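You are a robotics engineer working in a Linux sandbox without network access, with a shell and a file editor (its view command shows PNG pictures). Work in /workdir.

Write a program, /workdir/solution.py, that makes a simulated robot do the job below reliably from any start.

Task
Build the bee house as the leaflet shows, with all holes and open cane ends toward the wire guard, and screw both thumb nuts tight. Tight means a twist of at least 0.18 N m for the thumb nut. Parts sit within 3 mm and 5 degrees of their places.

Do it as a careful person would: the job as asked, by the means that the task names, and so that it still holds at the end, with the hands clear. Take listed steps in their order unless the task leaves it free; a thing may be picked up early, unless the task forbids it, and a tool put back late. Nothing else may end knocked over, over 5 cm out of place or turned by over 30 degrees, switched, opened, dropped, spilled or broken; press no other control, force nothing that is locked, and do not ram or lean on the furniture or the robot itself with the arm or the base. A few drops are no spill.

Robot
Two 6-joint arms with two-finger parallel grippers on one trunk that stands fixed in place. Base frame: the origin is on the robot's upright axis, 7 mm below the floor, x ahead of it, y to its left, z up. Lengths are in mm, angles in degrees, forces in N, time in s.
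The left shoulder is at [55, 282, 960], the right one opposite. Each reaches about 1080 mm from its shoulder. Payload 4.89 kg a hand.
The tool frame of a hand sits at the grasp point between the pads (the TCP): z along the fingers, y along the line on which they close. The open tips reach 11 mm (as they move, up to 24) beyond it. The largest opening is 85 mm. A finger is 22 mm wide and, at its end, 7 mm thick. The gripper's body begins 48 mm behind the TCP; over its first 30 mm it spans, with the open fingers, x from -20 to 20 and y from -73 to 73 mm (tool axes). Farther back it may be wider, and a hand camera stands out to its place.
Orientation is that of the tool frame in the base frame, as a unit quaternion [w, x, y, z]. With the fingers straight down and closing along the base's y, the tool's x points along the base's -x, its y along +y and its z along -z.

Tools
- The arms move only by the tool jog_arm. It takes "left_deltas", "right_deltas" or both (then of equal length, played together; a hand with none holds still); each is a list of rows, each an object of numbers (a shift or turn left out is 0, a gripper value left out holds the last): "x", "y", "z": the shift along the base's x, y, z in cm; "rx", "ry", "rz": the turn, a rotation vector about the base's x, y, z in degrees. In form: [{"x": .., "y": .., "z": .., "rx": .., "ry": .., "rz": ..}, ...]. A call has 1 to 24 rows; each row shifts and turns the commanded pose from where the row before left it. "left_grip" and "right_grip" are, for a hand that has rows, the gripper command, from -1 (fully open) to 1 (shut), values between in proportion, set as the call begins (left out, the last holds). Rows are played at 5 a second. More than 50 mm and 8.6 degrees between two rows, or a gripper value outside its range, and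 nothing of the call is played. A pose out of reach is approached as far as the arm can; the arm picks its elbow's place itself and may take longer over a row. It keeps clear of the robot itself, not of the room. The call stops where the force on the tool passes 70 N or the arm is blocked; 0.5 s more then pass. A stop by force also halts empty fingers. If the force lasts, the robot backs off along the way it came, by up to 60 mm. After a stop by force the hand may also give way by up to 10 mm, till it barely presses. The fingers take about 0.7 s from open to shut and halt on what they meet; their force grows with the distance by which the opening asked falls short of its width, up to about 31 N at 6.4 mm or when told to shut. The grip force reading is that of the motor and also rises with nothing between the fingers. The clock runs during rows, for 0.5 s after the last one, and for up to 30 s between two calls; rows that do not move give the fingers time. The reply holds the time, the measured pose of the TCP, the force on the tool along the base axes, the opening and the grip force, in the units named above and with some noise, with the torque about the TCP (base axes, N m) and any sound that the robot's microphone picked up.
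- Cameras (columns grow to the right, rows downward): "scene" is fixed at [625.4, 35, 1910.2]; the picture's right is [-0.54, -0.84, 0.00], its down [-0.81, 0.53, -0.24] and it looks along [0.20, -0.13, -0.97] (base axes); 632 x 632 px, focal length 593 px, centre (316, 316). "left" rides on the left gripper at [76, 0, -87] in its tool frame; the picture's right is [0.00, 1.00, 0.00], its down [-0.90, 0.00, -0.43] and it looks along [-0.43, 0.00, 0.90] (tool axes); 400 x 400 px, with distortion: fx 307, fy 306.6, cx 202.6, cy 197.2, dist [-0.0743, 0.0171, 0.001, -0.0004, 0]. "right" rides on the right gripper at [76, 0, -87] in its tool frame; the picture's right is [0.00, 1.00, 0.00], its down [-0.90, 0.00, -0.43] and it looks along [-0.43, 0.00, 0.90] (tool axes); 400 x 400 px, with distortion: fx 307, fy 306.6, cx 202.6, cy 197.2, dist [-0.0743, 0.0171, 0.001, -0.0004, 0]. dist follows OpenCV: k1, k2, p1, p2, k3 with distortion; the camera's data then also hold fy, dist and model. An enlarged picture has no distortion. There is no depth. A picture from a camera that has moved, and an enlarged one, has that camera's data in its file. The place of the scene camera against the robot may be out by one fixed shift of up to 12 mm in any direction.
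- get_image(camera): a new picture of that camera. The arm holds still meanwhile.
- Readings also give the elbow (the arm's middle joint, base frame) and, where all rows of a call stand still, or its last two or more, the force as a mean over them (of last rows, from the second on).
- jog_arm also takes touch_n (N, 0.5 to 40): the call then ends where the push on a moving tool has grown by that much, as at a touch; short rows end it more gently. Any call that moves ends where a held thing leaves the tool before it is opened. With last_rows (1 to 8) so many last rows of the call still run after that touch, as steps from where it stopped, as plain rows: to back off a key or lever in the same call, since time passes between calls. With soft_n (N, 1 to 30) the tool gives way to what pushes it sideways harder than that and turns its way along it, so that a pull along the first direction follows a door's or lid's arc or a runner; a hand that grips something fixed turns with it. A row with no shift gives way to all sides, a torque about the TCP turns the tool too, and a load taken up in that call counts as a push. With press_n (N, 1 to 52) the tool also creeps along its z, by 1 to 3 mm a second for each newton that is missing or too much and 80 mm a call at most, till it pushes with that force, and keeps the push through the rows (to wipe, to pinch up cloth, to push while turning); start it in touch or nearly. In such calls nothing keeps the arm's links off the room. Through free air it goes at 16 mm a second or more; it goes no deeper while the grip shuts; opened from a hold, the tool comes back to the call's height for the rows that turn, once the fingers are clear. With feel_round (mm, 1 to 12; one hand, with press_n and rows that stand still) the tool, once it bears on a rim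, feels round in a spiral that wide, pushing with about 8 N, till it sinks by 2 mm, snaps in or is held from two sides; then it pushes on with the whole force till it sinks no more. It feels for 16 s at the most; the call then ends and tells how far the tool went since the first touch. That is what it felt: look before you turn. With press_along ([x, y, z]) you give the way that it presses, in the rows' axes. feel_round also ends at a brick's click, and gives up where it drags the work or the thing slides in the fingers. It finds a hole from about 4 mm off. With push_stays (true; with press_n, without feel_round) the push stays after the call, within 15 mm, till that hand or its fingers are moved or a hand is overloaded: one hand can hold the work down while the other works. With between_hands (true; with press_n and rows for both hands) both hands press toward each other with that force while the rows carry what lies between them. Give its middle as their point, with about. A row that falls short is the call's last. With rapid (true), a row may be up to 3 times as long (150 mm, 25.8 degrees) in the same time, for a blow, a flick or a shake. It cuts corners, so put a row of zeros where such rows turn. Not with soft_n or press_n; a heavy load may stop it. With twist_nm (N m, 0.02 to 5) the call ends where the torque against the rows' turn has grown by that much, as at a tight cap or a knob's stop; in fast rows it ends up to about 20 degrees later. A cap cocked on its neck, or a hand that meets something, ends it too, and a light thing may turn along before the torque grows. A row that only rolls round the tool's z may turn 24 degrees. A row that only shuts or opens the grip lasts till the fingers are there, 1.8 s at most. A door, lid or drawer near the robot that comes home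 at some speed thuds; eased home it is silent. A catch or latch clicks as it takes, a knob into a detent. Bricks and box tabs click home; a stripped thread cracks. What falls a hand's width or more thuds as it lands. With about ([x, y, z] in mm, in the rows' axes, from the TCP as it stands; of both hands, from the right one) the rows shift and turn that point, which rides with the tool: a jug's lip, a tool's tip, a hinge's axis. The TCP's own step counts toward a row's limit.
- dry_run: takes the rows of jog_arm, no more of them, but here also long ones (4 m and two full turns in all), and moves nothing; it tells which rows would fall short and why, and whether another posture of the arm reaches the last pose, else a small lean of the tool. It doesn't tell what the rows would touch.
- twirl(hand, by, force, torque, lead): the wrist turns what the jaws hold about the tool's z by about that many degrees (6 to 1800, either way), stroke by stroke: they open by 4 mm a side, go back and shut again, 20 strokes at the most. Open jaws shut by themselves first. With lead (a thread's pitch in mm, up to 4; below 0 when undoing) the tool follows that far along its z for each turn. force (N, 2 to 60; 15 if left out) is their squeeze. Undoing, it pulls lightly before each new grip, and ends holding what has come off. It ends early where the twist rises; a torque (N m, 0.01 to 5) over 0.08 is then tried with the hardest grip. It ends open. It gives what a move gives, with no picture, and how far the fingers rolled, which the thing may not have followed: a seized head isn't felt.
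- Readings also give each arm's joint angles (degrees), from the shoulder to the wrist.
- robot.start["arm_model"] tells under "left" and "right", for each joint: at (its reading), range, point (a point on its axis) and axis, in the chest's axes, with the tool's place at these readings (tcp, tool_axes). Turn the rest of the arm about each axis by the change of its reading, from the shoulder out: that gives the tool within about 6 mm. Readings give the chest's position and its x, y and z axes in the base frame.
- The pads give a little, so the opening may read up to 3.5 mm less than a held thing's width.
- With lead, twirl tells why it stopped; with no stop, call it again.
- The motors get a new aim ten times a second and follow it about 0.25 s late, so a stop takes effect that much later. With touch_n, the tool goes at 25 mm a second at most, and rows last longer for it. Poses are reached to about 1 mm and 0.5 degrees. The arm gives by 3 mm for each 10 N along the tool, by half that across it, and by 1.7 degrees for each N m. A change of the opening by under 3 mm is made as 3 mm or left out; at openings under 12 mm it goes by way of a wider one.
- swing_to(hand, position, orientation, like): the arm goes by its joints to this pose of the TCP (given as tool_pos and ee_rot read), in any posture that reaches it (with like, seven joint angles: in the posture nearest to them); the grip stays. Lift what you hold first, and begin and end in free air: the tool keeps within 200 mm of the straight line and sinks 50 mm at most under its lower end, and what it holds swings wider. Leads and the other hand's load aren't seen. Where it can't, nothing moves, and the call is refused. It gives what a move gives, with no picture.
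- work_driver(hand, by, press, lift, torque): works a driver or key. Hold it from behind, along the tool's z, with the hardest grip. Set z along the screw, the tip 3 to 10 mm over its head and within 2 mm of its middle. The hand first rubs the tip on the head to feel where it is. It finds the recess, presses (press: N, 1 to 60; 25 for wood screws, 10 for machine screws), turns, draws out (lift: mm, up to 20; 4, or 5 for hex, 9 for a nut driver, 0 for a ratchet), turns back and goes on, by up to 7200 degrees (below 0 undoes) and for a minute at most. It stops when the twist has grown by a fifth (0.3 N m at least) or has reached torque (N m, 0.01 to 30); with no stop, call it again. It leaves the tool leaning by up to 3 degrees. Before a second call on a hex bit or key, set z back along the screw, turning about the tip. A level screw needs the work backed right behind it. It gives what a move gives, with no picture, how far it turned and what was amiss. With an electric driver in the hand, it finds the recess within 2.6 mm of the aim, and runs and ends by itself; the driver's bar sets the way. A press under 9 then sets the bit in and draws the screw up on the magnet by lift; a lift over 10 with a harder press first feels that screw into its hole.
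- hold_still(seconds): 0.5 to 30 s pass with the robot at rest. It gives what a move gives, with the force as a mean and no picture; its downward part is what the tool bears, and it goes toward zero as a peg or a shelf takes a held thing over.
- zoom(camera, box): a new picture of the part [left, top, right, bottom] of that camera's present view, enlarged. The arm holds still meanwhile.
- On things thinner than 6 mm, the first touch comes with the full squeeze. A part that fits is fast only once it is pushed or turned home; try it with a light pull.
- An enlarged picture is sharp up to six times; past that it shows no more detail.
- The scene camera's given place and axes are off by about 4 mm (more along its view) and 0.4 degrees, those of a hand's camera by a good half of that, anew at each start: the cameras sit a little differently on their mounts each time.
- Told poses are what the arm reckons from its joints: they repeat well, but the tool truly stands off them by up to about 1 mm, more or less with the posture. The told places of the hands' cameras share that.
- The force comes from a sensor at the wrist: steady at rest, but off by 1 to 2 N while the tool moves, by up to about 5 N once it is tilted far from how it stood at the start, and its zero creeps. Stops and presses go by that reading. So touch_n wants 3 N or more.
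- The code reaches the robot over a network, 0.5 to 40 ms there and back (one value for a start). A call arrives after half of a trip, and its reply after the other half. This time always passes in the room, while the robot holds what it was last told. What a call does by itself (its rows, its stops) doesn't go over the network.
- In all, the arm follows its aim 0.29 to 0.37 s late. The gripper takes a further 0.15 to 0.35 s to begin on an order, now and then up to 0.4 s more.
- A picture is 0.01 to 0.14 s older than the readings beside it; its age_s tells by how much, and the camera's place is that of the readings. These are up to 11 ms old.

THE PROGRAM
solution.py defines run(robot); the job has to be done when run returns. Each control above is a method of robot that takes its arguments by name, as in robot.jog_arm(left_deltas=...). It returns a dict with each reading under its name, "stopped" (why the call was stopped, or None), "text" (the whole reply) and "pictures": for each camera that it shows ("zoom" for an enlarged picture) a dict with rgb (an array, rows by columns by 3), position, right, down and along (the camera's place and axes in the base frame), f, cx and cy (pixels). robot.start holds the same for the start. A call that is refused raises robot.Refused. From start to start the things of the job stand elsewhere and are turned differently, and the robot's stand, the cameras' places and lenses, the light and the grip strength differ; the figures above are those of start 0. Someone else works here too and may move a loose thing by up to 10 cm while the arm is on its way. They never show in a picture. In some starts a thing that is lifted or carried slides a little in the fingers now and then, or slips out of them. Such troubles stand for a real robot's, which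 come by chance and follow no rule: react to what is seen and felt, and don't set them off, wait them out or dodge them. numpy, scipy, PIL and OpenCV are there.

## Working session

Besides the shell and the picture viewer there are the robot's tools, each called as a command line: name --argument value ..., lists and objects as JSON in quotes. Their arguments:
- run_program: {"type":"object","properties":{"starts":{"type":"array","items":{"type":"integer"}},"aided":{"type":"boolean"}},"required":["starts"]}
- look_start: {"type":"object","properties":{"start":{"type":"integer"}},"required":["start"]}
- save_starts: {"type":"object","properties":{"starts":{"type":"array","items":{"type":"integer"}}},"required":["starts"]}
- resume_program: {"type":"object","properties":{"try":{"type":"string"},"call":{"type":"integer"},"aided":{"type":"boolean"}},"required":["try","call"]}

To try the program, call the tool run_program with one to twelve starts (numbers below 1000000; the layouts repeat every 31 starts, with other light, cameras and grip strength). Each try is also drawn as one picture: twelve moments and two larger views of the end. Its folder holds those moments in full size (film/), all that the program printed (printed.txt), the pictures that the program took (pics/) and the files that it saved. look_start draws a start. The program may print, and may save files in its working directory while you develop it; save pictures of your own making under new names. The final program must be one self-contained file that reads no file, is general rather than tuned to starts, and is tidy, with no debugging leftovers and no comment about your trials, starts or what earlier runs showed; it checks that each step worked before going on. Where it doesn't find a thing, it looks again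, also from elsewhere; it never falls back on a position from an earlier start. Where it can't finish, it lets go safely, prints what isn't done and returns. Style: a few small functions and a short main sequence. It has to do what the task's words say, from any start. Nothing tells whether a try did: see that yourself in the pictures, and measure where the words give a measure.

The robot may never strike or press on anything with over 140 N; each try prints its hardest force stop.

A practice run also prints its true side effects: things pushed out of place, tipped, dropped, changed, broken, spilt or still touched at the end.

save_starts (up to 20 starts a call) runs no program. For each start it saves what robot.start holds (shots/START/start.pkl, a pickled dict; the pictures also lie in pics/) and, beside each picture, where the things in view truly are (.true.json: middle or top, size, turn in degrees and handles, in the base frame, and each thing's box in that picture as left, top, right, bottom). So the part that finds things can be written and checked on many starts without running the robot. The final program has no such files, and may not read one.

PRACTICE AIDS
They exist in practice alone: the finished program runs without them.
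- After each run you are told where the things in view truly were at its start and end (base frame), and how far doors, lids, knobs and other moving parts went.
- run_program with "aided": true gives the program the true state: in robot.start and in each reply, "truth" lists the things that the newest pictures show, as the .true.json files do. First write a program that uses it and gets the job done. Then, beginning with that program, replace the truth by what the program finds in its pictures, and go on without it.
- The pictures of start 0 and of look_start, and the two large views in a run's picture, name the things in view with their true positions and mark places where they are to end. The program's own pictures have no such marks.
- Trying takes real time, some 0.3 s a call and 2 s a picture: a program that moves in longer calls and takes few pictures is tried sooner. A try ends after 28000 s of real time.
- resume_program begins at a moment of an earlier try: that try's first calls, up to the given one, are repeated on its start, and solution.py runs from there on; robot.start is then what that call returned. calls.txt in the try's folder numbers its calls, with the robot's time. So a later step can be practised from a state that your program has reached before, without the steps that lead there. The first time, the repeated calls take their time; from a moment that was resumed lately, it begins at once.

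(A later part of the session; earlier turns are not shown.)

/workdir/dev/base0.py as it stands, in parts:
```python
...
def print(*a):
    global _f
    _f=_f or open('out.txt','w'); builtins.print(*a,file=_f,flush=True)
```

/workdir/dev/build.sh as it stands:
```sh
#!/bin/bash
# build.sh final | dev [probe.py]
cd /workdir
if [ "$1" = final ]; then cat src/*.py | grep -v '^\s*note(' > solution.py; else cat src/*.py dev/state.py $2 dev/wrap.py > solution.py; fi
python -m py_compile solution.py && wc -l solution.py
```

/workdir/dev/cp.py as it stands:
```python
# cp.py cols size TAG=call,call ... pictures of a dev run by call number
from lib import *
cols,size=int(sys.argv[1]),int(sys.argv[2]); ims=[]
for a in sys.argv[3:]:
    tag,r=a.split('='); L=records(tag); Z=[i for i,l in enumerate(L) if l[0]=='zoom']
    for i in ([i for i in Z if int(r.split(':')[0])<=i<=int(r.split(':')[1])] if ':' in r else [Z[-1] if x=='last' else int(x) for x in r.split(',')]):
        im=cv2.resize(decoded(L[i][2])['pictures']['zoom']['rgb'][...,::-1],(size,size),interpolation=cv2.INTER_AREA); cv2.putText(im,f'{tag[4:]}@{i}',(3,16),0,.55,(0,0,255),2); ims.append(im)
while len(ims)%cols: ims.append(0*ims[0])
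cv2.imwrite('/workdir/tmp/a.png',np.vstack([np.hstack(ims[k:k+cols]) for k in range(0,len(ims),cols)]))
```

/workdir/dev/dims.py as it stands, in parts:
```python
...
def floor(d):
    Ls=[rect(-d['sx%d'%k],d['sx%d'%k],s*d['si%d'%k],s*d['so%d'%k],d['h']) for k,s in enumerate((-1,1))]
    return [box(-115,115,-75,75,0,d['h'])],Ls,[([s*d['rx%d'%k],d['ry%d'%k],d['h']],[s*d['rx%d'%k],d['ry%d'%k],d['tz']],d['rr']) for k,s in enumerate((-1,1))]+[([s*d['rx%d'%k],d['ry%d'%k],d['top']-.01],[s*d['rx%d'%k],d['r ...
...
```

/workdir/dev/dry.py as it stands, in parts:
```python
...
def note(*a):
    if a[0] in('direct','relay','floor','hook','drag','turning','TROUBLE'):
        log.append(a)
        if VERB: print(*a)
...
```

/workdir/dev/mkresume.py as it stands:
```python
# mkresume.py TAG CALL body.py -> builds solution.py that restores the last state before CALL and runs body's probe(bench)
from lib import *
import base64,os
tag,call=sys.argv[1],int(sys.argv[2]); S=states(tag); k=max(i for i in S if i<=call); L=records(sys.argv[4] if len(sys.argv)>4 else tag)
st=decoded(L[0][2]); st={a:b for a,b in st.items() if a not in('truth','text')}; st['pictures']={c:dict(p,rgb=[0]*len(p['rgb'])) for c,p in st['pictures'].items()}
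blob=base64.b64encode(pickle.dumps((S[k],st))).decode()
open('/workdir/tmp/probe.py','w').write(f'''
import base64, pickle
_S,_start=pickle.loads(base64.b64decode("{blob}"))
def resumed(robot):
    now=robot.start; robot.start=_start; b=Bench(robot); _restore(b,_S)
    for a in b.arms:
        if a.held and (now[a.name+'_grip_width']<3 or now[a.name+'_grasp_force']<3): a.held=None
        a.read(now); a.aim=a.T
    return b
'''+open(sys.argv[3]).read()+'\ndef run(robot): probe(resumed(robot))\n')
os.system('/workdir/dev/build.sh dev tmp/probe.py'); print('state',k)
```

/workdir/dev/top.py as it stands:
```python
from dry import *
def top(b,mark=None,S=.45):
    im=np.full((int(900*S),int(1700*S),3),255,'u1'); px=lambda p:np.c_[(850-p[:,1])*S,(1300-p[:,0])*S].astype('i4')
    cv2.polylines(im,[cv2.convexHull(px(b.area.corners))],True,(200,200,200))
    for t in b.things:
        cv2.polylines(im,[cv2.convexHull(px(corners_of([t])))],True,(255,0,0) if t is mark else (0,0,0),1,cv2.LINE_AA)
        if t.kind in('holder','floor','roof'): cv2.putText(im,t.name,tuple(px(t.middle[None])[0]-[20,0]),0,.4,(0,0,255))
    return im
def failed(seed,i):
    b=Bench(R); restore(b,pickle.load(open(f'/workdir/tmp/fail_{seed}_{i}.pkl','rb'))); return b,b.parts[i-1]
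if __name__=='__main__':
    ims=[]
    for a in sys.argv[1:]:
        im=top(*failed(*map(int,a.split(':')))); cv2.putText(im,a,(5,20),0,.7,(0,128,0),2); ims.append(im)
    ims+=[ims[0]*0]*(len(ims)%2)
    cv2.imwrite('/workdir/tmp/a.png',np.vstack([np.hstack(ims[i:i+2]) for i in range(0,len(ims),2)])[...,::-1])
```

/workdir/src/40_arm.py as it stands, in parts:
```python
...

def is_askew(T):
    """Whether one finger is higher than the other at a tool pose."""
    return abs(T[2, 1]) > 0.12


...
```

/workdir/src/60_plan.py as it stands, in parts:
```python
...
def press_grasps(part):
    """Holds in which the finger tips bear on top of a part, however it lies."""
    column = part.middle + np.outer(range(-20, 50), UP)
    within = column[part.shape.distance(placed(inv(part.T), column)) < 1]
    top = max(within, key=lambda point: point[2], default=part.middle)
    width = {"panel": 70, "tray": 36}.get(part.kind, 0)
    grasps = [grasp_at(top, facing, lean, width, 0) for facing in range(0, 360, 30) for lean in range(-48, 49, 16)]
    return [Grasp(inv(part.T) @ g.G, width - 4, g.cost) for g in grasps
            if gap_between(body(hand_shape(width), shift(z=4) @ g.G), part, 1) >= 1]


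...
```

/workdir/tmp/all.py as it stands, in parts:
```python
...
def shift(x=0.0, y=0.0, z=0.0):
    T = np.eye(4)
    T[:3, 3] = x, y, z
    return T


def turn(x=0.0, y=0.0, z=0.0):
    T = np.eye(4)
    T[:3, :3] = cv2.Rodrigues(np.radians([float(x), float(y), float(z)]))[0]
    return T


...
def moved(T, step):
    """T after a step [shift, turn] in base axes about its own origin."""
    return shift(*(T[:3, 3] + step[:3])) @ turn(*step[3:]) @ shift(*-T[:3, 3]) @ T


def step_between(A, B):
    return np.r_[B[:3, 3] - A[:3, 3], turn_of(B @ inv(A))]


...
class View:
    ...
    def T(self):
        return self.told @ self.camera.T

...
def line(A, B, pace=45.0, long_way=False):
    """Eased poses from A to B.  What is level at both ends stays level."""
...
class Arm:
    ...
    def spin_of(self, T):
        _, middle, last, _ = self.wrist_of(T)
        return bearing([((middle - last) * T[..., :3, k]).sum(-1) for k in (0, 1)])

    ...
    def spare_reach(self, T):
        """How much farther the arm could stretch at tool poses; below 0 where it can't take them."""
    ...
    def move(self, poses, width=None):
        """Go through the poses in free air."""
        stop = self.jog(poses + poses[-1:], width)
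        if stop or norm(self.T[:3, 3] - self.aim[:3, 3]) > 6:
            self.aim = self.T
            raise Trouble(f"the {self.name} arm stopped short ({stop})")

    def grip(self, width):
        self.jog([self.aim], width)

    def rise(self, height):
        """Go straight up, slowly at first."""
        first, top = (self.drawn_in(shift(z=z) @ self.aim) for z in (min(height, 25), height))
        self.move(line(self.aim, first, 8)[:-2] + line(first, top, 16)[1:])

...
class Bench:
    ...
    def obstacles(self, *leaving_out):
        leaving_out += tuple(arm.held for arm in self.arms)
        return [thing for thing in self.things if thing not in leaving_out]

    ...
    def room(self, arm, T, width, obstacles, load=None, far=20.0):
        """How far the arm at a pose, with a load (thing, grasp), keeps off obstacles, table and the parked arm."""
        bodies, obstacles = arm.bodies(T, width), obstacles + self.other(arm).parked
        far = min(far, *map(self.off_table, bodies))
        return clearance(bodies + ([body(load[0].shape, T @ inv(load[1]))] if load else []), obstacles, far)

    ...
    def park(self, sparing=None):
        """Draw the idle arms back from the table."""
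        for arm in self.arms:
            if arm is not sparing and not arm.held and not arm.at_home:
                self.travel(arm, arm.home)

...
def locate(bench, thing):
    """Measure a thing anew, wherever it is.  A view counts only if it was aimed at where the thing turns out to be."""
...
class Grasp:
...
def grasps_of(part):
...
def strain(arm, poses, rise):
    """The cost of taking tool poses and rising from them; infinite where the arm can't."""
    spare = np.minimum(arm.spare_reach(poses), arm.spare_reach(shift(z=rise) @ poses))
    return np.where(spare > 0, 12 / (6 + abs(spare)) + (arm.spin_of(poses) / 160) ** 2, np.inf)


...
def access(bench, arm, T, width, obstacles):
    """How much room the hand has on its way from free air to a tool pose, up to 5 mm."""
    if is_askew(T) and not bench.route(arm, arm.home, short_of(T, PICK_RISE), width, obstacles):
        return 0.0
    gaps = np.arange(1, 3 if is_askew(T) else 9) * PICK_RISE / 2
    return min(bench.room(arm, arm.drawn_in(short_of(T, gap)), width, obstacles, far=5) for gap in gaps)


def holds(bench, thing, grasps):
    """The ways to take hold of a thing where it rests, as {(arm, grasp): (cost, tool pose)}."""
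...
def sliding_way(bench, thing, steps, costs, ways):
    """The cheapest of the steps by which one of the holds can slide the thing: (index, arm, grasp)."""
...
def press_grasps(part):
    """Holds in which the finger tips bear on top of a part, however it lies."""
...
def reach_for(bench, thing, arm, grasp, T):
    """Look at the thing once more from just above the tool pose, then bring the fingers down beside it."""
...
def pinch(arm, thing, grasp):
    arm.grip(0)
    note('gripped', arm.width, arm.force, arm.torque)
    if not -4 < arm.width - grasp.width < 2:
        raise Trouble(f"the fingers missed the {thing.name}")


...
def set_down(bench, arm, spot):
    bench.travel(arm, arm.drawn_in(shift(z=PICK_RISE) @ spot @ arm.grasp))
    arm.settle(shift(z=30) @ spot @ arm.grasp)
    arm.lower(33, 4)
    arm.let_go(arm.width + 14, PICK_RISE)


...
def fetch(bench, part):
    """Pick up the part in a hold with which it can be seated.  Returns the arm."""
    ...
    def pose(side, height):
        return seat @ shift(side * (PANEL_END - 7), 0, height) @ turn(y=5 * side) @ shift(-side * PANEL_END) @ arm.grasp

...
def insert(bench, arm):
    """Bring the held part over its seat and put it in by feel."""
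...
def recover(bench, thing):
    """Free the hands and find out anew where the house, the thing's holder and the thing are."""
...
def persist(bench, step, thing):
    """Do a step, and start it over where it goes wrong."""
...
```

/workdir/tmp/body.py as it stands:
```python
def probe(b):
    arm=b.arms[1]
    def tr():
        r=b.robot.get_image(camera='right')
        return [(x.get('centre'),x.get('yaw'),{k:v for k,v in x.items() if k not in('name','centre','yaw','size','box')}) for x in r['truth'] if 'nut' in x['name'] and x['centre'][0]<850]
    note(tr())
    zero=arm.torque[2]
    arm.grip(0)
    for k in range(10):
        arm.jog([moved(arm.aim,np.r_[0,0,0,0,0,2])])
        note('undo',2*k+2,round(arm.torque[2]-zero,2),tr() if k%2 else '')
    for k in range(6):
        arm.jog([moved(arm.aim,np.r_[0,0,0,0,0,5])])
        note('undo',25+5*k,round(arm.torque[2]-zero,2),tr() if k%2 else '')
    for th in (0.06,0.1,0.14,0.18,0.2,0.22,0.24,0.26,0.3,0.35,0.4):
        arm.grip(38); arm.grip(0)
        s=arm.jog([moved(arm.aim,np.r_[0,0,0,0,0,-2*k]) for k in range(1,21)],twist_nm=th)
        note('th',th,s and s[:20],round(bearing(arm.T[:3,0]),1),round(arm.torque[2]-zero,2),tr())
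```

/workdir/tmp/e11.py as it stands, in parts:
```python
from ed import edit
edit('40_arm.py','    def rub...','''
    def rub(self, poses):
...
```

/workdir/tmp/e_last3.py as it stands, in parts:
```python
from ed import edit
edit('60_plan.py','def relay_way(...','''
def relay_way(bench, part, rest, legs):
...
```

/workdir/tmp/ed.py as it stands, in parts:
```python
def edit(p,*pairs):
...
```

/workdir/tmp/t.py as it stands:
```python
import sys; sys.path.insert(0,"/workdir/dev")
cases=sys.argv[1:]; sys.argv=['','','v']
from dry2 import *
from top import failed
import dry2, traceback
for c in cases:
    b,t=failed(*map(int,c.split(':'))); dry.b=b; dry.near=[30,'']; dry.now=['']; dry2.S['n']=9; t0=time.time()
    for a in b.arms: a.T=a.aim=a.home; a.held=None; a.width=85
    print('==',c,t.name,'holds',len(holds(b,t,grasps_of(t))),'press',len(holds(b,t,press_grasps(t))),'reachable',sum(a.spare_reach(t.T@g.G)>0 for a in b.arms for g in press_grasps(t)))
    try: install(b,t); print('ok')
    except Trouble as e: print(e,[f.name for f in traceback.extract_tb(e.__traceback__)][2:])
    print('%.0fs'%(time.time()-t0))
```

View /workdir/tmp/a.png

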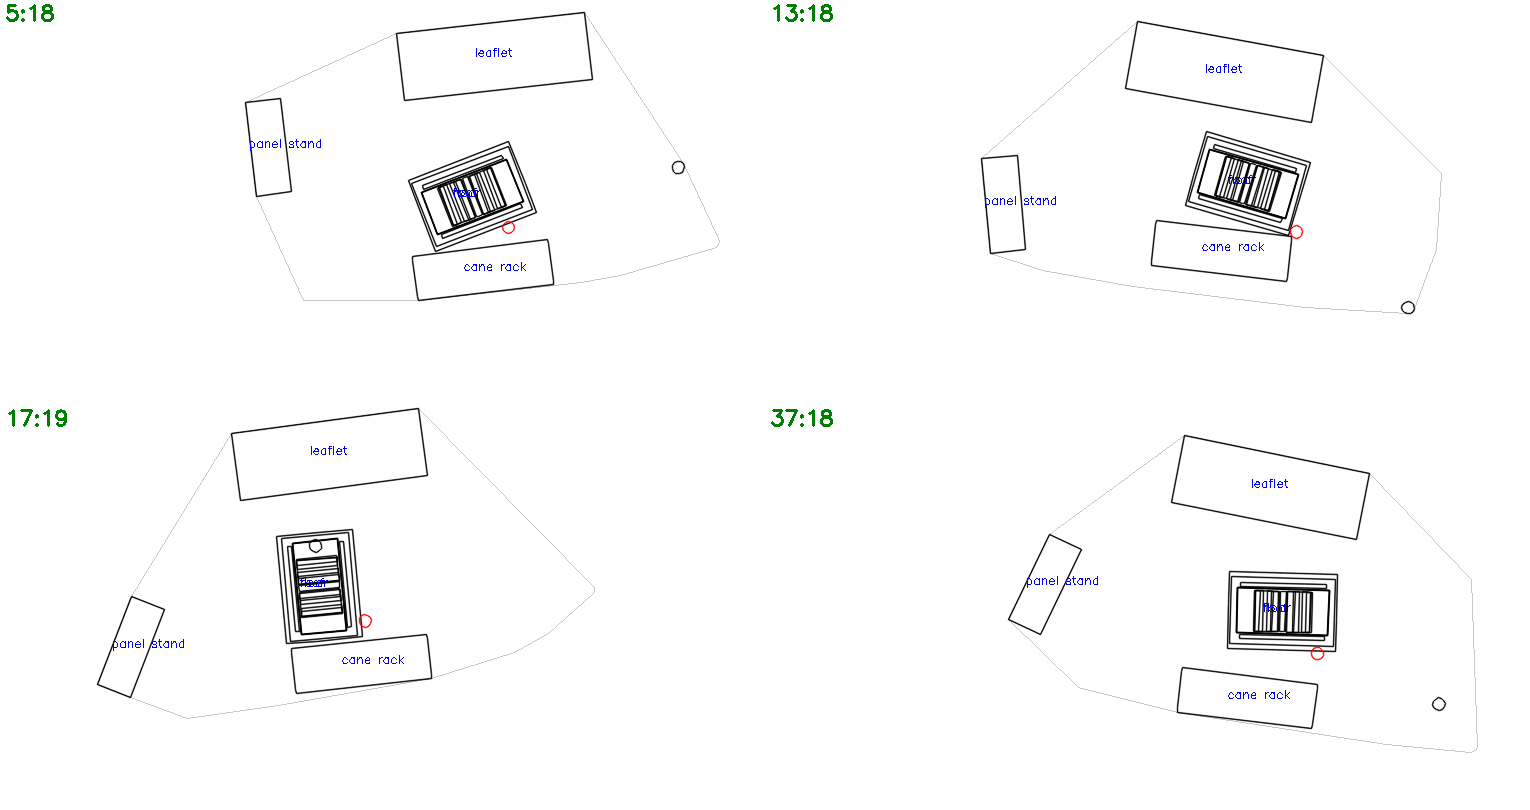

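```bash
cd /workdir/tmp; pkill -f dry2.py; cp -r ../src src_044; python - <<'E'
from ed import edit
edit('40_arm.py','def is_askew(...','''def is_askew(T):
    """Whether the fingers lie rather flat, or one is higher than the other, at a tool pose."""
    return T[2, 2] > -0.55 or abs(T[2, 1]) > 0.12
''')
edit('60_plan.py','for lean in range(-48, 49, 16)]','for lean in range(-60, 61, 15)]')
E
export OMP_NUM_THREADS=1 OPENBLAS_NUM_THREADS=1; (python t.py 5:18 13:18 17:19 37:18 3:18 > o1.txt &); python t.py 12:6 14:13 7:11 9:13 11:12; sleep 45; cat o1.txt;  cat d2a.txt d2b.txt | grep -v "ok r* *$\|ok r*D* *$\|ok h*r* *$\|END near 30"
```

```text
== 12:6 thick cane holds 0 press 0 reachable 27
there is no way to bring the thick cane within reach ['fetch', 'bring_near', 'drag', 'dragging_way', 'sliding_way']
1s
== 14:13 thin cane holds 0 press 0 reachable 19
there is no way to bring the thin cane within reach ['fetch', 'bring_near', 'drag', 'dragging_way', 'sliding_way']
1s
== 7:11 thin cane holds 0 press 0 reachable 38
there is no way to bring the thin cane within reach ['fetch', 'bring_near', 'drag', 'dragging_way', 'sliding_way']
1s
== 9:13 thin cane holds 0 press 15 reachable 73
there is no way to bring the thin cane within reach ['fetch', 'bring_near', 'drag', 'dragging_way', 'sliding_way']
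1s
== 11:12 thin cane holds 0 press 2 reachable 17
there is no way to bring the thin cane within reach ['fetch', 'bring_near', 'drag', 'dragging_way', 'sliding_way']
1s
5 18 thumb nut drop FAIL [ 795. -280.    0.    0.    0.  -60.]  5 there is no way to bring the thumb nut within reach
11 12 thin cane drop FAIL [1025. -140.    6.    0.    0.  -66.]  5 there is no way to bring the thin cane within reach
13 18 thumb nut drop FAIL [ 784. -331.   15.  154.   93.   -0.] DDDDD 5 there is no clear way for the right arm
17 19 thumb nut drop FAIL [ 820.   38.    0.   -0.   -0. -175.]  5 there is no way to bring the thumb nut within reach
37 18 thumb nut drop FAIL [ 747. -377.   15.  147.  104.   -0.]  5 there is no way to bring the thumb nut within reach
```

```bash
cd /workdir/tmp; cat > t2.py <<'E'
import sys; sys.path.insert(0,"/workdir/dev")
from top import *
from collections import Counter
for c in ((12,6),(14,13),(7,11),(11,12)):
    b,t=failed(*c); why=Counter()
    for a in b.arms:
        for g in press_grasps(t):
            T=t.T@g.G
            if a.spare_reach(T)>0:
                r=[o.name for o in b.obstacles(t) if b.room(a,T,g.opening,[o],far=1.2)<=.2]
                why[(a.name,bool(strain(a,T,45)<np.inf),*(r[:2] if len(r)<9 else ['table']),)+(() if r else (round(access(b,a,T,g.opening,b.obstacles(t))),))]+=1
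    print(c,dict(why))
E
python t2.py; cat o1.txt
```

```text
(12, 6) {('left', True, 'table'): 6, ('left', True, 'floor', 'green tray'): 8, ('left', True, 'floor', 'yellow tray'): 2, ('right', True, 'table'): 5, ('right', True, 'floor', 'green tray'): 4, ('right', True, 'green tray', 'yellow tray'): 2}
(14, 13) {('left', True, 'table'): 3, ('left', True, 'wire guard'): 2, ('right', True, 'table'): 12, ('right', True, 'floor', 'yellow tray'): 1, ('right', True, 'floor', 'blue tray'): 1}
(7, 11) {('left', True, 'table'): 9, ('left', True, 'floor', 'drilled block'): 2, ('left', True, 'yellow tray', 'thick cane'): 3, ('left', True, 'drilled block', 'yellow tray'): 2, ('left', True, 'floor', 'yellow tray'): 2, ('left', True, 'floor', 'green tray'): 2, ('left', True, 'thick cane', 'thick cane'): 1, ('right', True, 'table'): 6, ('right', True, 'floor', 'drilled block'): 3, ('right', True, 'yellow tray', 'thick cane'): 3, ('right', True, 'drilled block', 'drilled block'): 2, ('right', True, 'floor', 'yellow tray'): 2, ('right', True, 'thick cane', 'thick cane'): 1}
(11, 12) {('right', True, 'table'): 7, ('right', True, 'drilled block', 'yellow tray'): 1, ('right', True, 'floor', 'yellow tray'): 2, ('right', True, 'floor', 'green tray'): 2, ('right', True, 'green tray', 'yellow tray'): 2, ('right', True, 2): 2, ('right', True, 'floor', 'blue tray'): 1}
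```

```bash
cd /workdir/tmp; pkill -f "t.py 5:18"; export OMP_NUM_THREADS=1 OPENBLAS_NUM_THREADS=1; (timeout 200 python -u t.py 5:18 13:18 > o1.txt &); timeout 200 python -u t.py 17:19 37:18 3:18; cat o1.txt
```

```text
== 17:19 thumb nut holds 0 press 36 reachable 134
drag thumb nut right [ -30. -300.    0.    0.    0.    0.] 0.8903801483352557
direct thumb nut right 1.0 [   2.32    1.34   29.17  -15.69   -4.2  -149.29]
ok
32s
== 37:18 thumb nut holds 0 press 0 reachable 101
there is no way to bring the thumb nut within reach ['fetch', 'bring_near', 'drag', 'dragging_way', 'sliding_way']
6s
== 3:18 thumb nut holds 0 press 0 reachable 31
there is no way to bring the thumb nut within reach ['fetch', 'bring_near', 'drag', 'dragging_way', 'sliding_way']
3s
== 5:18 thumb nut holds 0 press 24 reachable 104
drag thumb nut right [  0. -60.   0.   0.   0.   0.] 0.632405497386181
direct thumb nut right 1.0 [ -0.    -5.25  29.82  18.82 -18.82  88.56]
ok
24s
== 13:18 thumb nut holds 0 press 36 reachable 97
drag thumb nut right [  0. -60.   0.   0.   0.   0.] 0.1555725103331194
relay thumb nut ['right', 'right'] 4.2 [ 650.   -510.    761.15   55.59  -87.26  -87.26]
relay thumb nut ['right', 'right'] 4.7 [ 650.  -390.   747.3   -0.    -0.  -135. ]
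direct thumb nut right 0.6 [  1.34  -2.32  29.17  12.56  -7.25 119.49]
ok
16s
```

```bash
cd /workdir; grep -n "direct thumb nut\|seated? roof" runs/033_start251/out.txt runs/033_start253/out.txt; cat > tmp/p_eave.py <<'E'
def probe(bench):
    nut = bench.parts[-2]
    for p in bench.parts[:-2]: p.holder = bench.floor
    arm = fetch(bench, nut)
    F = bench.floor.T
    sy = np.sign((arm.shoulder - F[:3, 3]) @ F[:3, 1]); sx = np.sign((arm.shoulder - F[:3, 3]) @ F[:3, 0])
    best = None
    for yaw in range(0, 360, 15):
        far = F @ shift(sx * 70, sy * 190) @ turn(z=yaw)
        r = min(bench.room(arm, shift(z=40) @ far @ arm.grasp, 40, bench.obstacles(), far=40), arm.spare_reach(far @ arm.grasp)) - abs(arm.spin_of(far @ arm.grasp)) / 50
        if best is None or r > best[0]: best = r, far
    set_down(bench, arm, best[1]); locate(bench, nut)
    step = np.r_[-sy * 98 * F[:3, 1], 0, 0, 0]
    ways = holds(bench, nut, [g for g in grasps_of(nut) if g.G[2, 2] > -0.7])
    k, arm, g = sliding_way(bench, nut, step[None] * 0.95, np.zeros(1), ways)
    reach_for(bench, nut, arm, g, ways[arm, g][1]); pinch(arm, nut, g)
    A = arm.aim
    arm.move(line(A, moved(A, step), 8)); nut.T = moved(nut.T, step); arm.grip(45); arm.move(line(arm.aim, shift(z=15) @ A, 10)); arm.rise(45)
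    bench.park()
    note('NUT', step_between(np.eye(4), inv(F) @ nut.T))
    recover(bench, nut)
    persist(bench, install, nut)
    bench.park()
E
cd dev; python mkresume.py 033:251 $(grep "direct thumb nut" ../runs/033_start251/out.txt | head -1 | sed 's/\[\([0-9]*\).*/\1/') ../tmp/p_eave.py
```

```text
runs/033_start251/out.txt:282:[453 1103s] seated? roof [   0.72  293.48 -122.6    -0.24    0.28  -85.17]
runs/033_start251/out.txt:296:[480 1165s] seated? roof [-0.15  0.39 -0.05  0.    0.   -0.33]
runs/033_start251/out.txt:298:[480 1165s] direct thumb nut right 4.7 [   8.31    4.8    27.67  -61.72  -16.54 -138.63]
runs/033_start251/out.txt:309:[500 1203s] direct thumb nut right 0.7 [   2.32    1.34   29.17  -15.69   -4.2  -149.29]
runs/033_start253/out.txt:283:[434 1012s] seated? roof [ 276.7   -59.22 -122.6    -0.18   -0.02  -37.25]
runs/033_start253/out.txt:293:[456 1063s] seated? roof [-0.25  0.44 -0.09 -0.   -0.   -0.1 ]
runs/033_start253/out.txt:295:[456 1063s] direct thumb nut right 0.3 [-0.   -0.   27.41  0.    0.   75.  ]
runs/033_start253/out.txt:306:[473 1096s] direct thumb nut right 0.5 [ -1.34  -2.32  29.17   6.28 -10.88  59.77]
2038 solution.py
state 480
```

resume_program --try "033_start251" --call 480

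```text
start 251: the program ran to its end; ended at 1601 s after 124 calls; force stops 0; side effects: none; picture: runs/045_start251/film.png
truly, at the start (base frame, mm): bee house floor middle [883.0, 127.0, 821.0], turned -177.0 degrees; nest tray middle [757.0, 327.0, 755.0], turned -74.0 degrees; drilled block middle [725.0, -173.0, 750.0], turned -85.0 degrees; drilled block middle [750.0, -313.0, 750.0], turned -119.0 degrees; nest tray middle [911.0, 370.0, 748.0], turned -75.0 degrees; thick bamboo cane middle [675.0, 123.0, 748.0], turned -81.0 degrees; thick bamboo cane middle [686.0, 58.0, 748.0], turned -81.0 degrees; thick bamboo cane middle [696.0, -7.0, 748.0], turned 99.0 degrees; thick bamboo cane middle [707.0, -76.0, 748.0], turned -81.0 degrees; nest tray middle [632.0, 297.0, 745.0], turned -78.0 degrees; thin bamboo cane middle [671.0, 153.0, 745.0], turned -81.0 degrees; thin bamboo cane middle [681.0, 88.0, 745.0], turned 99.0 degrees; thin bamboo cane middle [691.0, 23.0, 745.0], turned -81.0 degrees; thin bamboo cane middle [702.0, -42.0, 745.0], turned -81.0 degrees; thin bamboo cane middle [712.0, -107.0, 745.0], turned -81.0 degrees; back panel middle [777.0, 572.0, 794.0], turned 1.0 degrees
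truly, at the end (base frame, mm): bee house floor middle [882.0, 127.0, 821.0], turned -177.0 degrees; nest tray middle [882.0, 128.0, 779.0], turned -178.0 degrees; nest tray middle [881.0, 128.0, 816.0], turned -178.0 degrees; thick bamboo cane middle [934.0, 130.0, 818.0], turned -178.0 degrees; nest tray middle [881.0, 128.0, 843.0], turned -177.0 degrees; thin bamboo cane middle [939.0, 131.0, 845.0], turned -177.0 degrees; back panel middle [884.0, 70.0, 800.0], turned 3.0 degrees; wire guard middle [880.0, 186.0, 800.0], turned 3.0 degrees; bee house roof middle [882.0, 127.0, 877.0], turned -178.0 degrees; thumb nut middle [816.0, 32.0, 740.0], turned -120.0 degrees; thumb nut middle [960.0, -391.0, 740.0], turned -39.0 degrees; cane board middle [691.0, 24.0, 738.0], turned -81.0 degrees; leaflet middle [1150.0, 167.0, 865.0], turned -81.0 degrees; panel stand middle [777.0, 550.0, 743.0], turned -89.0 degrees
At the thumb nut: the thumb nut is not where it was.
At the thumb nut: the thumb nut is not where it was.
At the thumb nut: the thumb nut is not where it was.
At the thumb nut: the thumb nut is not where it was.
At the thumb nut: the thumb nut is not where it was.
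At the thumb nut: the thumb nut is not where it was.
ine 2001, in probe
    persist(bench, install, nut)
    ~~~~~~~^^^^^^^^^^^^^^^^^^^^^
  File "solution.py", line 1934, in persist
    raise Trouble(f"every attempt at the {thing.name} failed")
<run_path>.Trouble: every attempt at the thumb nut failed

real 609 s, cpu 94 s, calls 124
```

```bash
cd /workdir; cut -c1-200 $(ls -d runs/* | tail -1)/out.txt
```

```text
[0 1165s] direct thumb nut right 4.7 [   8.31    4.8    27.67  -61.72  -16.54 -138.63]
[3 1174s] confirm thumb nut 0.69 [-1.06 -0.19  0.24 -0.    0.   -0.01] 0.4
[4 1176s] settled 0 [ 0.27 -0.29 -0.12  0.04 -0.05 -0.27]
[5 1178s] lowered 24 left 0.4 [ 2.2  1.7 -1.9] [-0.2  -0.02 -0.24]
[6 1181s] gripped 27.4 [ 2.5  1.7 -1.8] [-0.2   0.01 -0.24]
[9 1191s] settled 0 [-0.1  -0.38 -0.53  0.15  0.03 -0.14]
[10 1194s] lowered 33 left 2.0 [ 1.5  1.4 -1.1] [-0.11 -0.06 -0.11]
[14 1204s] either [0.83 0.44 0.42 0.81]
[14 1204s] inspect thumb nut right 0.83 [820.32 -64.68   0.22   0.04   0.2  169.38] True
[17 1211s] confirm thumb nut 0.81 [-0.06 -0.1   0.04  0.    0.    0.37] 0.4
[19 1214s] settled 1 [ 0.07 -0.48  0.42 -0.16  0.3  -0.01]
[20 1216s] lowered 24 left 0.2 [ 0.3  0.1 -2.2] [0.22 0.11 0.06]
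[21 1218s] gripped 27.7 [ 0.1  0.  -1.8] [0.19 0.11 0.06]
[27 1238s] NUT [ 69.37  91.75  -0.42   0.13   0.14 -12.94]
[30 1245s] either [0.87]
[30 1245s] inspect floor left 0.87 [ 881.16  127.84    0.53   -0.27    0.02 -177.56] True
[35 1261s] either [0.78 0.44 0.41 0.79]
[35 1261s] inspect thumb nut right 0.79 [815.17  33.04   0.29   0.04   0.2  172.25] True
[35 1261s] seated? thumb nut [  80.48   45.95 -165.42    0.07    0.07    0.  ]
[35 1261s] drag thumb nut right [ -60. -240.    0.    0.    0.    0.] 0.2406189113053718
[39 1284s] confirm thumb nut 0.05 [ 0.52 -1.93  0.06  0.   -0.   -0.01] 0.4
[39 1284s] TROUBLE thumb nut the thumb nut is not where it was [815.18  33.06 740.41]
[47 1306s] either [0.87]
[47 1306s] inspect floor left 0.87 [ 881.07  127.9     0.53   -0.27    0.02 -177.56] True
[52 1322s] either [0.78 0.41 0.41 0.74]
[52 1322s] inspect thumb nut right 0.78 [815.24  32.9    0.29   0.04   0.19 166.36] True
[52 1322s] seated? thumb nut [  80.41   46.05 -165.42    0.08    0.05    0.  ]
[52 1322s] drag thumb nut right [ -60. -240.    0.    0.    0.    0.] 0.24137224347491232
[56 1347s] confirm thumb nut 0.05 [ 0.31 -0.83  0.22 -0.    0.    0.05] 0.4
[56 1347s] TROUBLE thumb nut the thumb nut is not where it was [815.24  32.92 740.41]
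[64 1370s] either [0.86]
[64 1370s] inspect floor left 0.86 [ 881.28  127.78    0.53   -0.27    0.02 -177.57] True
[69 1386s] either [0.81 0.43 0.42 0.78]
[69 1386s] inspect thumb nut right 0.81 [815.41  32.73   0.29   0.05   0.19 165.1 ] True
[69 1386s] seated? thumb nut [  80.42   46.08 -165.42    0.08    0.05    0.  ]
[69 1386s] drag thumb nut right [ -60. -240.    0.    0.    0.    0.] 0.24513895110455527
[73 1411s] confirm thumb nut 0.05 [ 0.23 -0.75  0.31  0.    0.    0.08] 0.4
[73 1411s] TROUBLE thumb nut the thumb nut is not where it was [815.42  32.74 740.41]
[81 1433s] either [0.87]
[81 1433s] inspect floor left 0.87 [ 881.22  127.84    0.53   -0.27    0.02 -177.55] True
[86 1448s] either [0.79 0.45 0.39 0.77]
[86 1448s] inspect thumb nut right 0.79 [815.32  32.93   0.29   0.05   0.19 164.26] True
[86 1448s] seated? thumb nut [  80.45   46.   -165.42    0.08    0.05    0.  ]
[86 1448s] drag thumb nut right [ -60. -240.    0.    0.    0.    0.] 0.24429553481533428
[90 1475s] confirm thumb nut 0.05 [ 0.44 -1.46  0.11 -0.   -0.   -0.  ] 0.4
[90 1475s] TROUBLE thumb nut the thumb nut is not where it was [815.33  32.95 740.41]
[98 1498s] either [0.86]
[98 1498s] inspect floor left 0.86 [ 881.27  127.84    0.53   -0.27    0.02 -177.55] True
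[103 1514s] either [0.81 0.44 0.44 0.79]
[103 1514s] inspect thumb nut right 0.81 [815.21  32.87   0.29   0.05   0.19 161.  ] True
[103 1514s] seated? thumb nut [  80.53   46.03 -165.42    0.07    0.05    0.  ]
[103 1514s] drag thumb nut right [ -60. -240.    0.    0.    0.    0.] 0.24020977835532448
[107 1538s] confirm thumb nut 0.05 [ 0.33 -1.61  0.04 -0.   -0.   -0.02] 0.4
[107 1538s] TROUBLE thumb nut the thumb nut is not where it was [815.22  32.89 740.41]
[115 1560s] either [0.87]
[115 1560s] inspect floor left 0.87 [ 881.19  127.98    0.53   -0.27    0.02 -177.56] True
[120 1576s] either [0.79 0.44 0.41 0.76]
[120 1576s] inspect thumb nut right 0.79 [815.24  32.82   0.29   0.05   0.19 164.12] True
[120 1576s] seated? thumb nut [  80.47   46.13 -165.42    0.08    0.05    0.  ]
[120 1576s] drag thumb nut right [ -60. -270.    0.    0.    0.    0.] 0.03314510362155261
[124 1601s] confirm thumb nut 0.05 [ 0.62 -1.74 -0.06 -0.   -0.   -0.03] 0.4
[124 1601s] TROUBLE thumb nut the thumb nut is not where it was [815.24  32.83 740.41]
[124 1601s] Traceback (most recent call last):
  File "solution.py", line 2036, in run
    try: _run(_Rec(robot))
         ~~~~^^^^^^^^^^^^^
  File "solution.py", line 2004, in run
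    def run(robot): probe(resumed(robot))
                    ~~~~~^^^^^^^^^^^^^^^^
  File "solution.py", line 2001, in probe
    persist(bench, install, nut)
    ~~~~~~~^^^^^^^^^^^^^^^^^^^^^
  File "solution.py", line 1934, in persist
    raise Trouble(f"every attempt at the {thing.name} failed")
<run_path>.Trouble: every attempt at the thumb nut failed
```

```bash
cd /workdir; cp tmp/solution_042.py solution.py; ls runs | tail -3; cd dev; python cp.py 4 400 045:251=33:58
```

```text
042_start283
043_start283
045_start251
```

View /workdir/tmp/a.png

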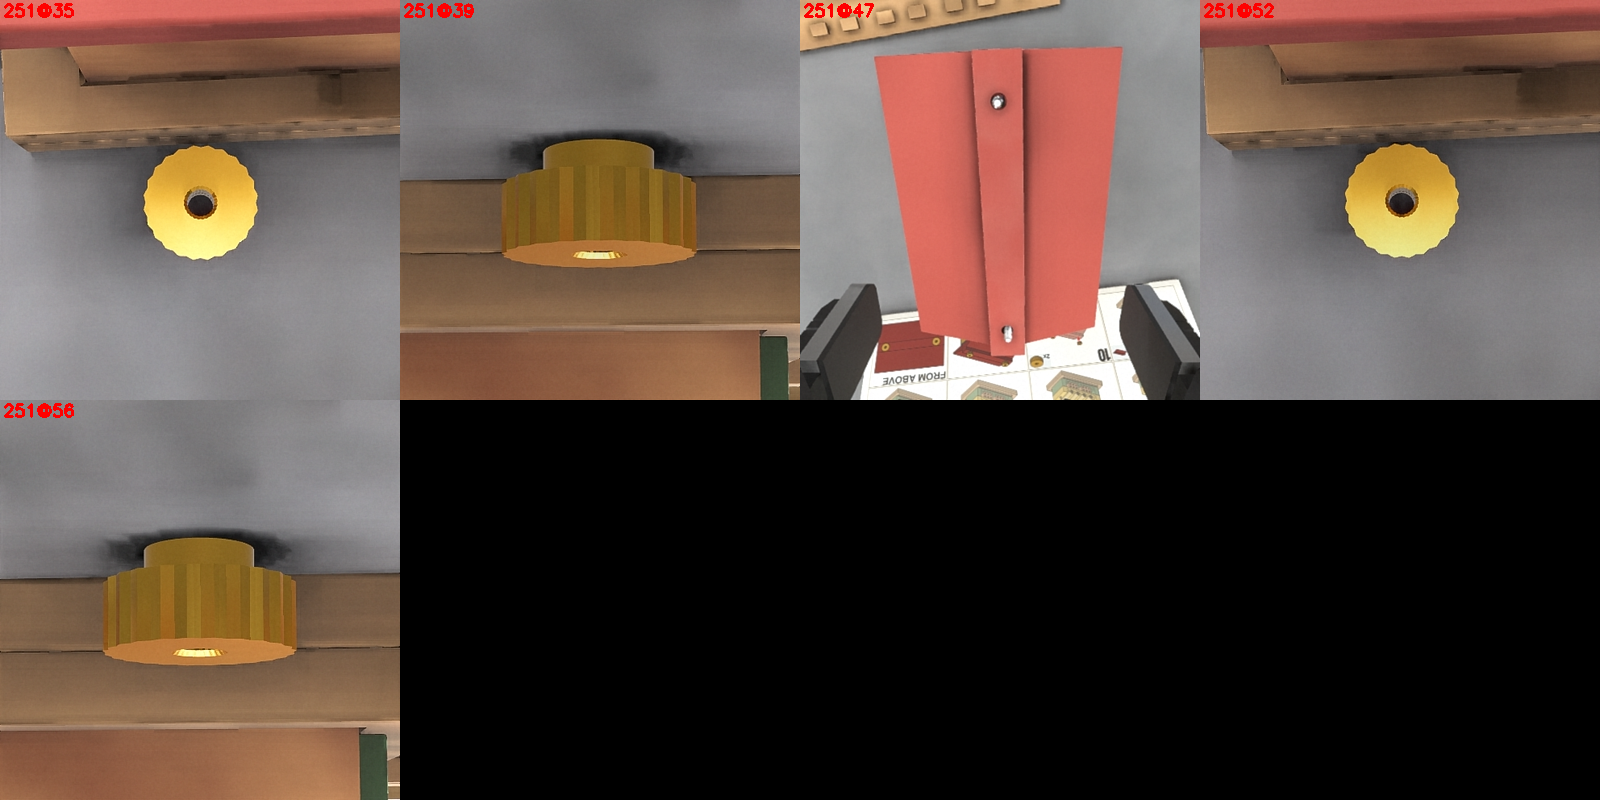

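```bash
cd /workdir; sed -n 1,228p src/30_vision.py; sed -n 1,19p src/20_kit.py
```

```text
# -------------------------------------------------------------------------------------- vision

ON_TABLE = np.array([8, 8, 0.01, 0.001, 0.001, 6])  # how far a fit is likely to shift and turn a thing
AT_ANY_HEIGHT = np.array([8, 8, 10, 0.001, 0.001, 6])
ANYHOW = np.array([8, 8, 8, 5, 5, 6])
COARSE, FINE, CLOSE = (5, 3, 2, 1.2), (3, 2.5, 1.5, 0.8, 0.6), (1.2, 0.8, 0.6, 0.5)  # how far fits look for edges
FOUND, SURE = 0.4, 0.6  # the least merit of a true match, and one that no false match reaches


def told_pose(picture):
    T = shift(*picture["position"])
    T[:3, :3] = Rotation.from_matrix(np.c_[picture["right"], picture["down"], picture["along"]]).as_matrix()
    return T


class Camera:
    """A camera, fixed or on an arm.  T is how it truly sits against its told place."""

    def __init__(self, robot, name, arm=None):
        self.robot, self.name, self.arm, self.T = robot, name, arm, np.eye(4)
        self.lens, self.cast = robot.start["pictures"][name], None
        self.fixing = inv(self.carrier()) @ told_pose(self.lens)

    def carrier(self):
        return self.arm.T if self.arm else np.eye(4)

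    def balanced(self, image):
        """The image as a multiple of the grey that the table showed in the first one."""
        if self.cast is None:
            colours = image[::4, ::4].reshape(-1, 3)
            greys = colours[(colours.min(1) > 0.72 * colours.max(1)) & (colours.max(1) < 235)]
            self.cast = np.median(greys[greys[:, 2] >= np.percentile(greys[:, 2], 65)], axis=0)
        return image / self.cast

    def picture(self, points=None, margin=0.0):
        """An enlarged picture of the points with a margin, or of the whole view."""
        size = len(self.lens["rgb"])
        low, high = np.zeros(2), np.full(2, size)
        if points is not None:
            q = placed(inv(self.carrier() @ self.fixing @ self.T), points)
            depth = np.maximum(q[:, 2:], 10)
            rays = np.clip([(q[:, :2] + s * margin) / depth for s in SIDES], -1, 1).reshape(-1, 2)
            rays *= 1 + self.lens.get("dist", [0])[0] * (rays ** 2).sum(1, keepdims=True)
            pixels = np.clip(rays * self.lens["f"] + [self.lens["cx"], self.lens["cy"]], 0, size)
            low, high = pixels.min(0), pixels.max(0)
        half = max(size / 12, *(high - low) / 2)
        middle = np.clip((low + high) / 2, half, size - half)
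        return self.robot.zoom(camera=self.name, box=np.r_[middle - half, middle + half].tolist())["pictures"]["zoom"]


class View:
    """One picture, with its camera and the things that may hide each other in it."""

    def __init__(self, picture, camera, things):
        self.camera, self.things, self.f, self.told = camera, things, picture["f"], told_pose(picture)
        self.centre = np.array([picture["cx"], picture["cy"]]) - 0.5
        self.image = cv2.GaussianBlur(picture["rgb"].astype("f4"), (0, 0), 0.8)
        self.size = np.array(self.image.shape[1::-1])
        hue, saturation, value = cv2.split(cv2.cvtColor(camera.balanced(self.image), cv2.COLOR_RGB2HSV))
        masks = {colour: ((hue - h0) % 360 <= h1 - h0) & (saturation >= s0) & (saturation <= s1)
                 & (value >= v0) & (value <= v1) for colour, (h0, h1, s0, s1, v0, v1) in COLOURS.items()}
        self.masks = np.array([masks[colour] | masks[IN_GLARE.get(colour, colour)] for colour in COLOURS])
        self.known = np.zeros(self.image.shape[:2], "u1")
        self.gaps = self.edge_distances()

    def ignore(self, things):
        """Let the edges of these things no longer count as a sign of anything else."""
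        for thing in things:
            for edge in placed_edges(thing.T, Sight(self, thing).edges):
                ends, scale = self.pixels(edge[:3] + np.outer(SIDES, edge[3:]))
                cv2.polylines(self.known, [ends.round().astype("i4")], False, 1, max(2, round(2.5 / scale[0])))
        self.gaps = self.edge_distances()

    def edge_distances(self):
        """For each of 12 directions, how far each pixel is from an edge that runs that way."""
        dx, dy = cv2.Sobel(self.image, -1, 1, 0), cv2.Sobel(self.image, -1, 0, 1)
        across = np.degrees(np.arctan2(2 * (dx * dy).sum(2), (dx * dx - dy * dy).sum(2))) / 2
        edge = cv2.Canny(self.image.astype("u1"), 22, 45, L2gradient=True) > 255 * self.known
        away = [~(edge & (abs((across - way) % 180 - 90) < 20)) for way in range(0, 180, 15)]
        return np.array([cv2.distanceTransform(a.astype("u1"), cv2.DIST_L2, 3) for a in away])

    @property
    def T(self):
        return self.told @ self.camera.T

    def pixels(self, points):
        """The pixels of points, and the size of a pixel at each."""
        q = placed(inv(self.T), points)
        scale = np.maximum(q[..., 2], 1) / self.f
        return q[..., :2] / scale[..., None] + self.centre, scale

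    def ways(self, edges):
        return unit(self.pixels(edges[:, :3] + 0.1 * edges[:, 3:])[0] - self.pixels(edges[:, :3])[0])

    def inside(self, pixels, border=4):
        return ((pixels >= border) & (pixels < self.size - 1 - border)).all(-1)

    def read(self, maps, layers, points, outside):
        pixels = self.pixels(points)[0]
        u, v = np.moveaxis(np.clip(pixels + 0.5, 0, self.size - 1).astype(int), -1, 0)
        return np.where(self.inside(pixels, 0), maps[layers, v, u], outside)

    def shows(self, points, thing, own_margin=None):
        shown = self.inside(self.pixels(points)[0])
        for other in self.things:
            if other is not thing:
                shown[shown] = ~hidden_by(other, points[shown], self.T[:3, 3], -1 if other.kind == "robot" else 0.3)
        if own_margin is not None:
            shown[shown] = ~hidden_by(thing, points[shown], self.T[:3, 3], own_margin)
        return shown


def hidden_by(thing, points, eye, margin):
    rays = unit(points - eye)
    hidden = norm(np.cross(rays, thing.middle - eye), axis=1) < thing.shape.radius + 3
    if hidden.any():
        back = inv(thing.T)
        hidden[hidden] = thing.shape.hides(placed(back, points[hidden]), placed(back, eye), margin)
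    return hidden


def placed_edges(T, edges):
    return np.c_[placed(T, edges[:, :3]), edges[:, 3:] @ T[:3, :3].T]


class Sight:
    """The edges of one thing in one view, and where the picture has them."""

    def __init__(self, view, thing):
        self.view, self.thing = view, thing
        edges = thing.shape.outline(placed(inv(thing.T), view.T[:3, 3]))
        self.edges = edges[view.shows(placed(thing.T, edges[:, :3]), thing)]
        self.trust = np.where(self.edges[:, 2] < thing.shape.low[2] + 0.1, 0.3, 1.0)

    def match(self, reach):
        """Look across each edge for the nearest strong change of colour, about reach mm far."""
        edges = placed_edges(self.thing.T, self.edges)
        pixels, scale = self.view.pixels(edges[:, :3])
        way = self.view.ways(edges)
        self.normal, self.width = way[:, ::-1] * [1, -1], max(1.5, reach / np.median(scale))
        steps = np.arange(-2 * self.width - 1, 2 * self.width + 1.1, 0.5)
        line = pixels[:, None] + self.normal[:, None] * steps[:, None]
        colour = np.mean([cv2.remap(self.view.image, (line + k * way[:, None]).astype("f4"), None, cv2.INTER_CUBIC,
                                    borderMode=cv2.BORDER_REPLICATE) for k in (-1.2, 0, 1.2)], axis=0)
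        slope = norm(colour[:, 2:] - colour[:, :-2], axis=2)
        before, here, after = slope[:, :-2], slope[:, 1:-1], slope[:, 2:]
        merit = ((here > before) & (here >= after) & (here > 5)) * here * np.exp(-0.5 * (steps[2:-2] / self.width) ** 2)
        best = np.arange(len(edges)), merit.argmax(1)
        fine = 0.25 * (before - after)[best] / np.minimum((before - 2 * here + after)[best], -1e-6)
        self.found = merit[best] > 0
        self.target = pixels + self.normal * (self.found * (steps[2:-2][best[1]] + fine))[:, None]

    def misses(self):
        """How many pixels each edge point is off, and how that grows as the point shifts."""
        points = placed(self.thing.T, self.edges[:, :3])
        pixels, scale = self.view.pixels(points)
        depth = -((pixels - self.view.centre) * self.normal).sum(1) / self.view.f
        growth = np.c_[self.normal, depth] / scale[:, None] @ self.view.T[:3, :3].T
        return ((pixels - self.target) * self.normal).sum(1), points, growth, scale

    def hits(self):
        """For each edge point, whether the picture has an edge there."""
        self.match(0.8)
        miss, points, _, scale = self.misses()
        known = self.view.read(self.view.known[None], 0, points, 0)
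        return self.found & (abs(miss) < np.maximum(1.0, 0.6 / scale)) & (known == 0)


def sights_of(pairs):
    return [sight for sight in (Sight(*pair) for pair in pairs) if len(sight.edges) > 5]


def merit_of(views, things):
    """From 0 to 1: how well the things' edges and colours match the views."""
    hits, tints = [hit for sight in sights_of(product(views, things)) for hit in sight.hits()], []
    for view, thing in product(views, things):
        points = placed(thing.T, thing.spots)
        shown = view.shows(points, thing, -0.5)
        tints += list(view.read(view.masks, thing.colours[shown], points[shown], 0))
    return sum(hits) / (len(hits) + 8) * (sum(tints) + 0.5) / (len(tints) + 1)


def fit(pairs, freedoms, reaches=FINE):
    """Move things and camera mounts till the edges of the (view, thing) pairs match the pictures.

    A freedom is (bodies that move as one, the frame they move in, the likely size of the move)."""
    sights = sights_of(pairs)
    stiffness = np.concatenate([spread for _, _, spread in freedoms]) ** -2.0
    total = np.zeros(len(stiffness))
    for reach, softness in product(reaches, (0.9, 0.5, 0.35)):
        H, b = np.diag(stiffness), stiffness * total
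        for sight in sights:
            if softness == 0.9:
                sight.match(reach)
            miss, points, growth, scale = sight.misses()
            J = np.hstack([((sight.thing in bodies) - (sight.view.camera in bodies))
                           * levers(sight.view.T if frame is None else frame, points, growth)
                           for bodies, frame, _ in freedoms])
            doubt = (1 + (miss / (softness * sight.width)) ** 2) ** 2 * (1 + (0.4 / scale) ** 2)
            weight = sight.found * sight.trust / doubt
            H, b = H + J.T @ (J * weight[:, None]), b + J.T @ (weight * miss)
        change = -np.linalg.solve(H, b)
        total += change
        for (bodies, frame, _), step in zip(freedoms, change.reshape(-1, 6)):
            move = shift(*step[:3]) @ turn(*step[3:])
            for body in bodies:
                body.T = body.T @ move if frame is None else frame @ move @ inv(frame) @ body.T


def levers(frame, points, growth):
    return np.c_[growth @ frame[:3, :3], np.radians(np.cross(points - frame[:3, 3], growth) @ frame[:3, :3])]


def features(things, T, eye):
    """Some edge points and coloured spots that the eye would see with the first thing at T."""
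    move = T @ inv(things[0].T)
    eye = placed(inv(move), eye)
    edges = np.vstack([placed_edges(t.T, t.shape.contours(placed(inv(t.T), eye))) for t in things])
    edges = edges[::1 + len(edges) // 260]
    points = np.vstack([edges[:, :3]] + [placed(t.T, t.spots) for t in things])
    shown = ~np.any([hidden_by(t, points, eye, -0.5) for t in things], axis=0)
    lines, dots = shown[:len(edges)], shown[len(edges):]
    colours = np.concatenate([t.colours for t in things])
    return placed_edges(move, edges[lines]), placed(move, points[len(edges):][dots]), colours[dots]




# ------------------------------------------------------------------------------------- the kit
# A part's frame is that of the finished house: x along the ridge, y toward the back panel, z up.
# Its origin is in the middle of the underside; that of a cane is in the middle of its axis.

ROD_X, ROD_TOP = 91.0, 177.6
FLOOR_TOP, SLOT_Y, SLOT_BOTTOM = 24.0, 58.0, 12.0
ROOF_TOP, NUT_TOP, PANEL_END, PANEL_TOP, RACK_PITCH = 42.0, 15.3, 95.0, 110.4, 33.0
UPRIGHT, TURNED, FLIPPED, TIPPED = np.eye(4), turn(z=180), turn(y=180), turn(x=90)
LEANS = [turn(*side * angle * axis) for side, angle, axis in product(SIDES, (36, 54, 72), np.eye(3)[:2])]
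NOWHERE = np.eye(4)  # the pose of what has not been found: under the robot, in nothing's way
COLOURS = {  # the ranges of hue, of saturation and of brightness against the table's
    "red": (-12, 14, 0.33, 1, 0.3, 9), "wood": (14, 44, 0.22, 0.72, 0.36, 9), "yellow": (37, 66, 0.28, 1, 0.3, 9),
    "brass": (35, 82, 0.2, 1, 0.3, 9), "cane": (31, 64, 0.15, 0.68, 0.3, 9), "green": (58, 160, 0.13, 1, 0.2, 9),
    "blue": (192, 228, 0.26, 1, 0.3, 9), "paper": (0, 360, 0, 0.19, 1.12, 9), "cream": (37, 66, 0.1, 1, 1.12, 9),
    "dark": (0, 360, 0, 1, 0, 0.42)}
IN_GLARE = {"brass": "paper", "yellow": "cream"}  # what a shiny colour may look like
```

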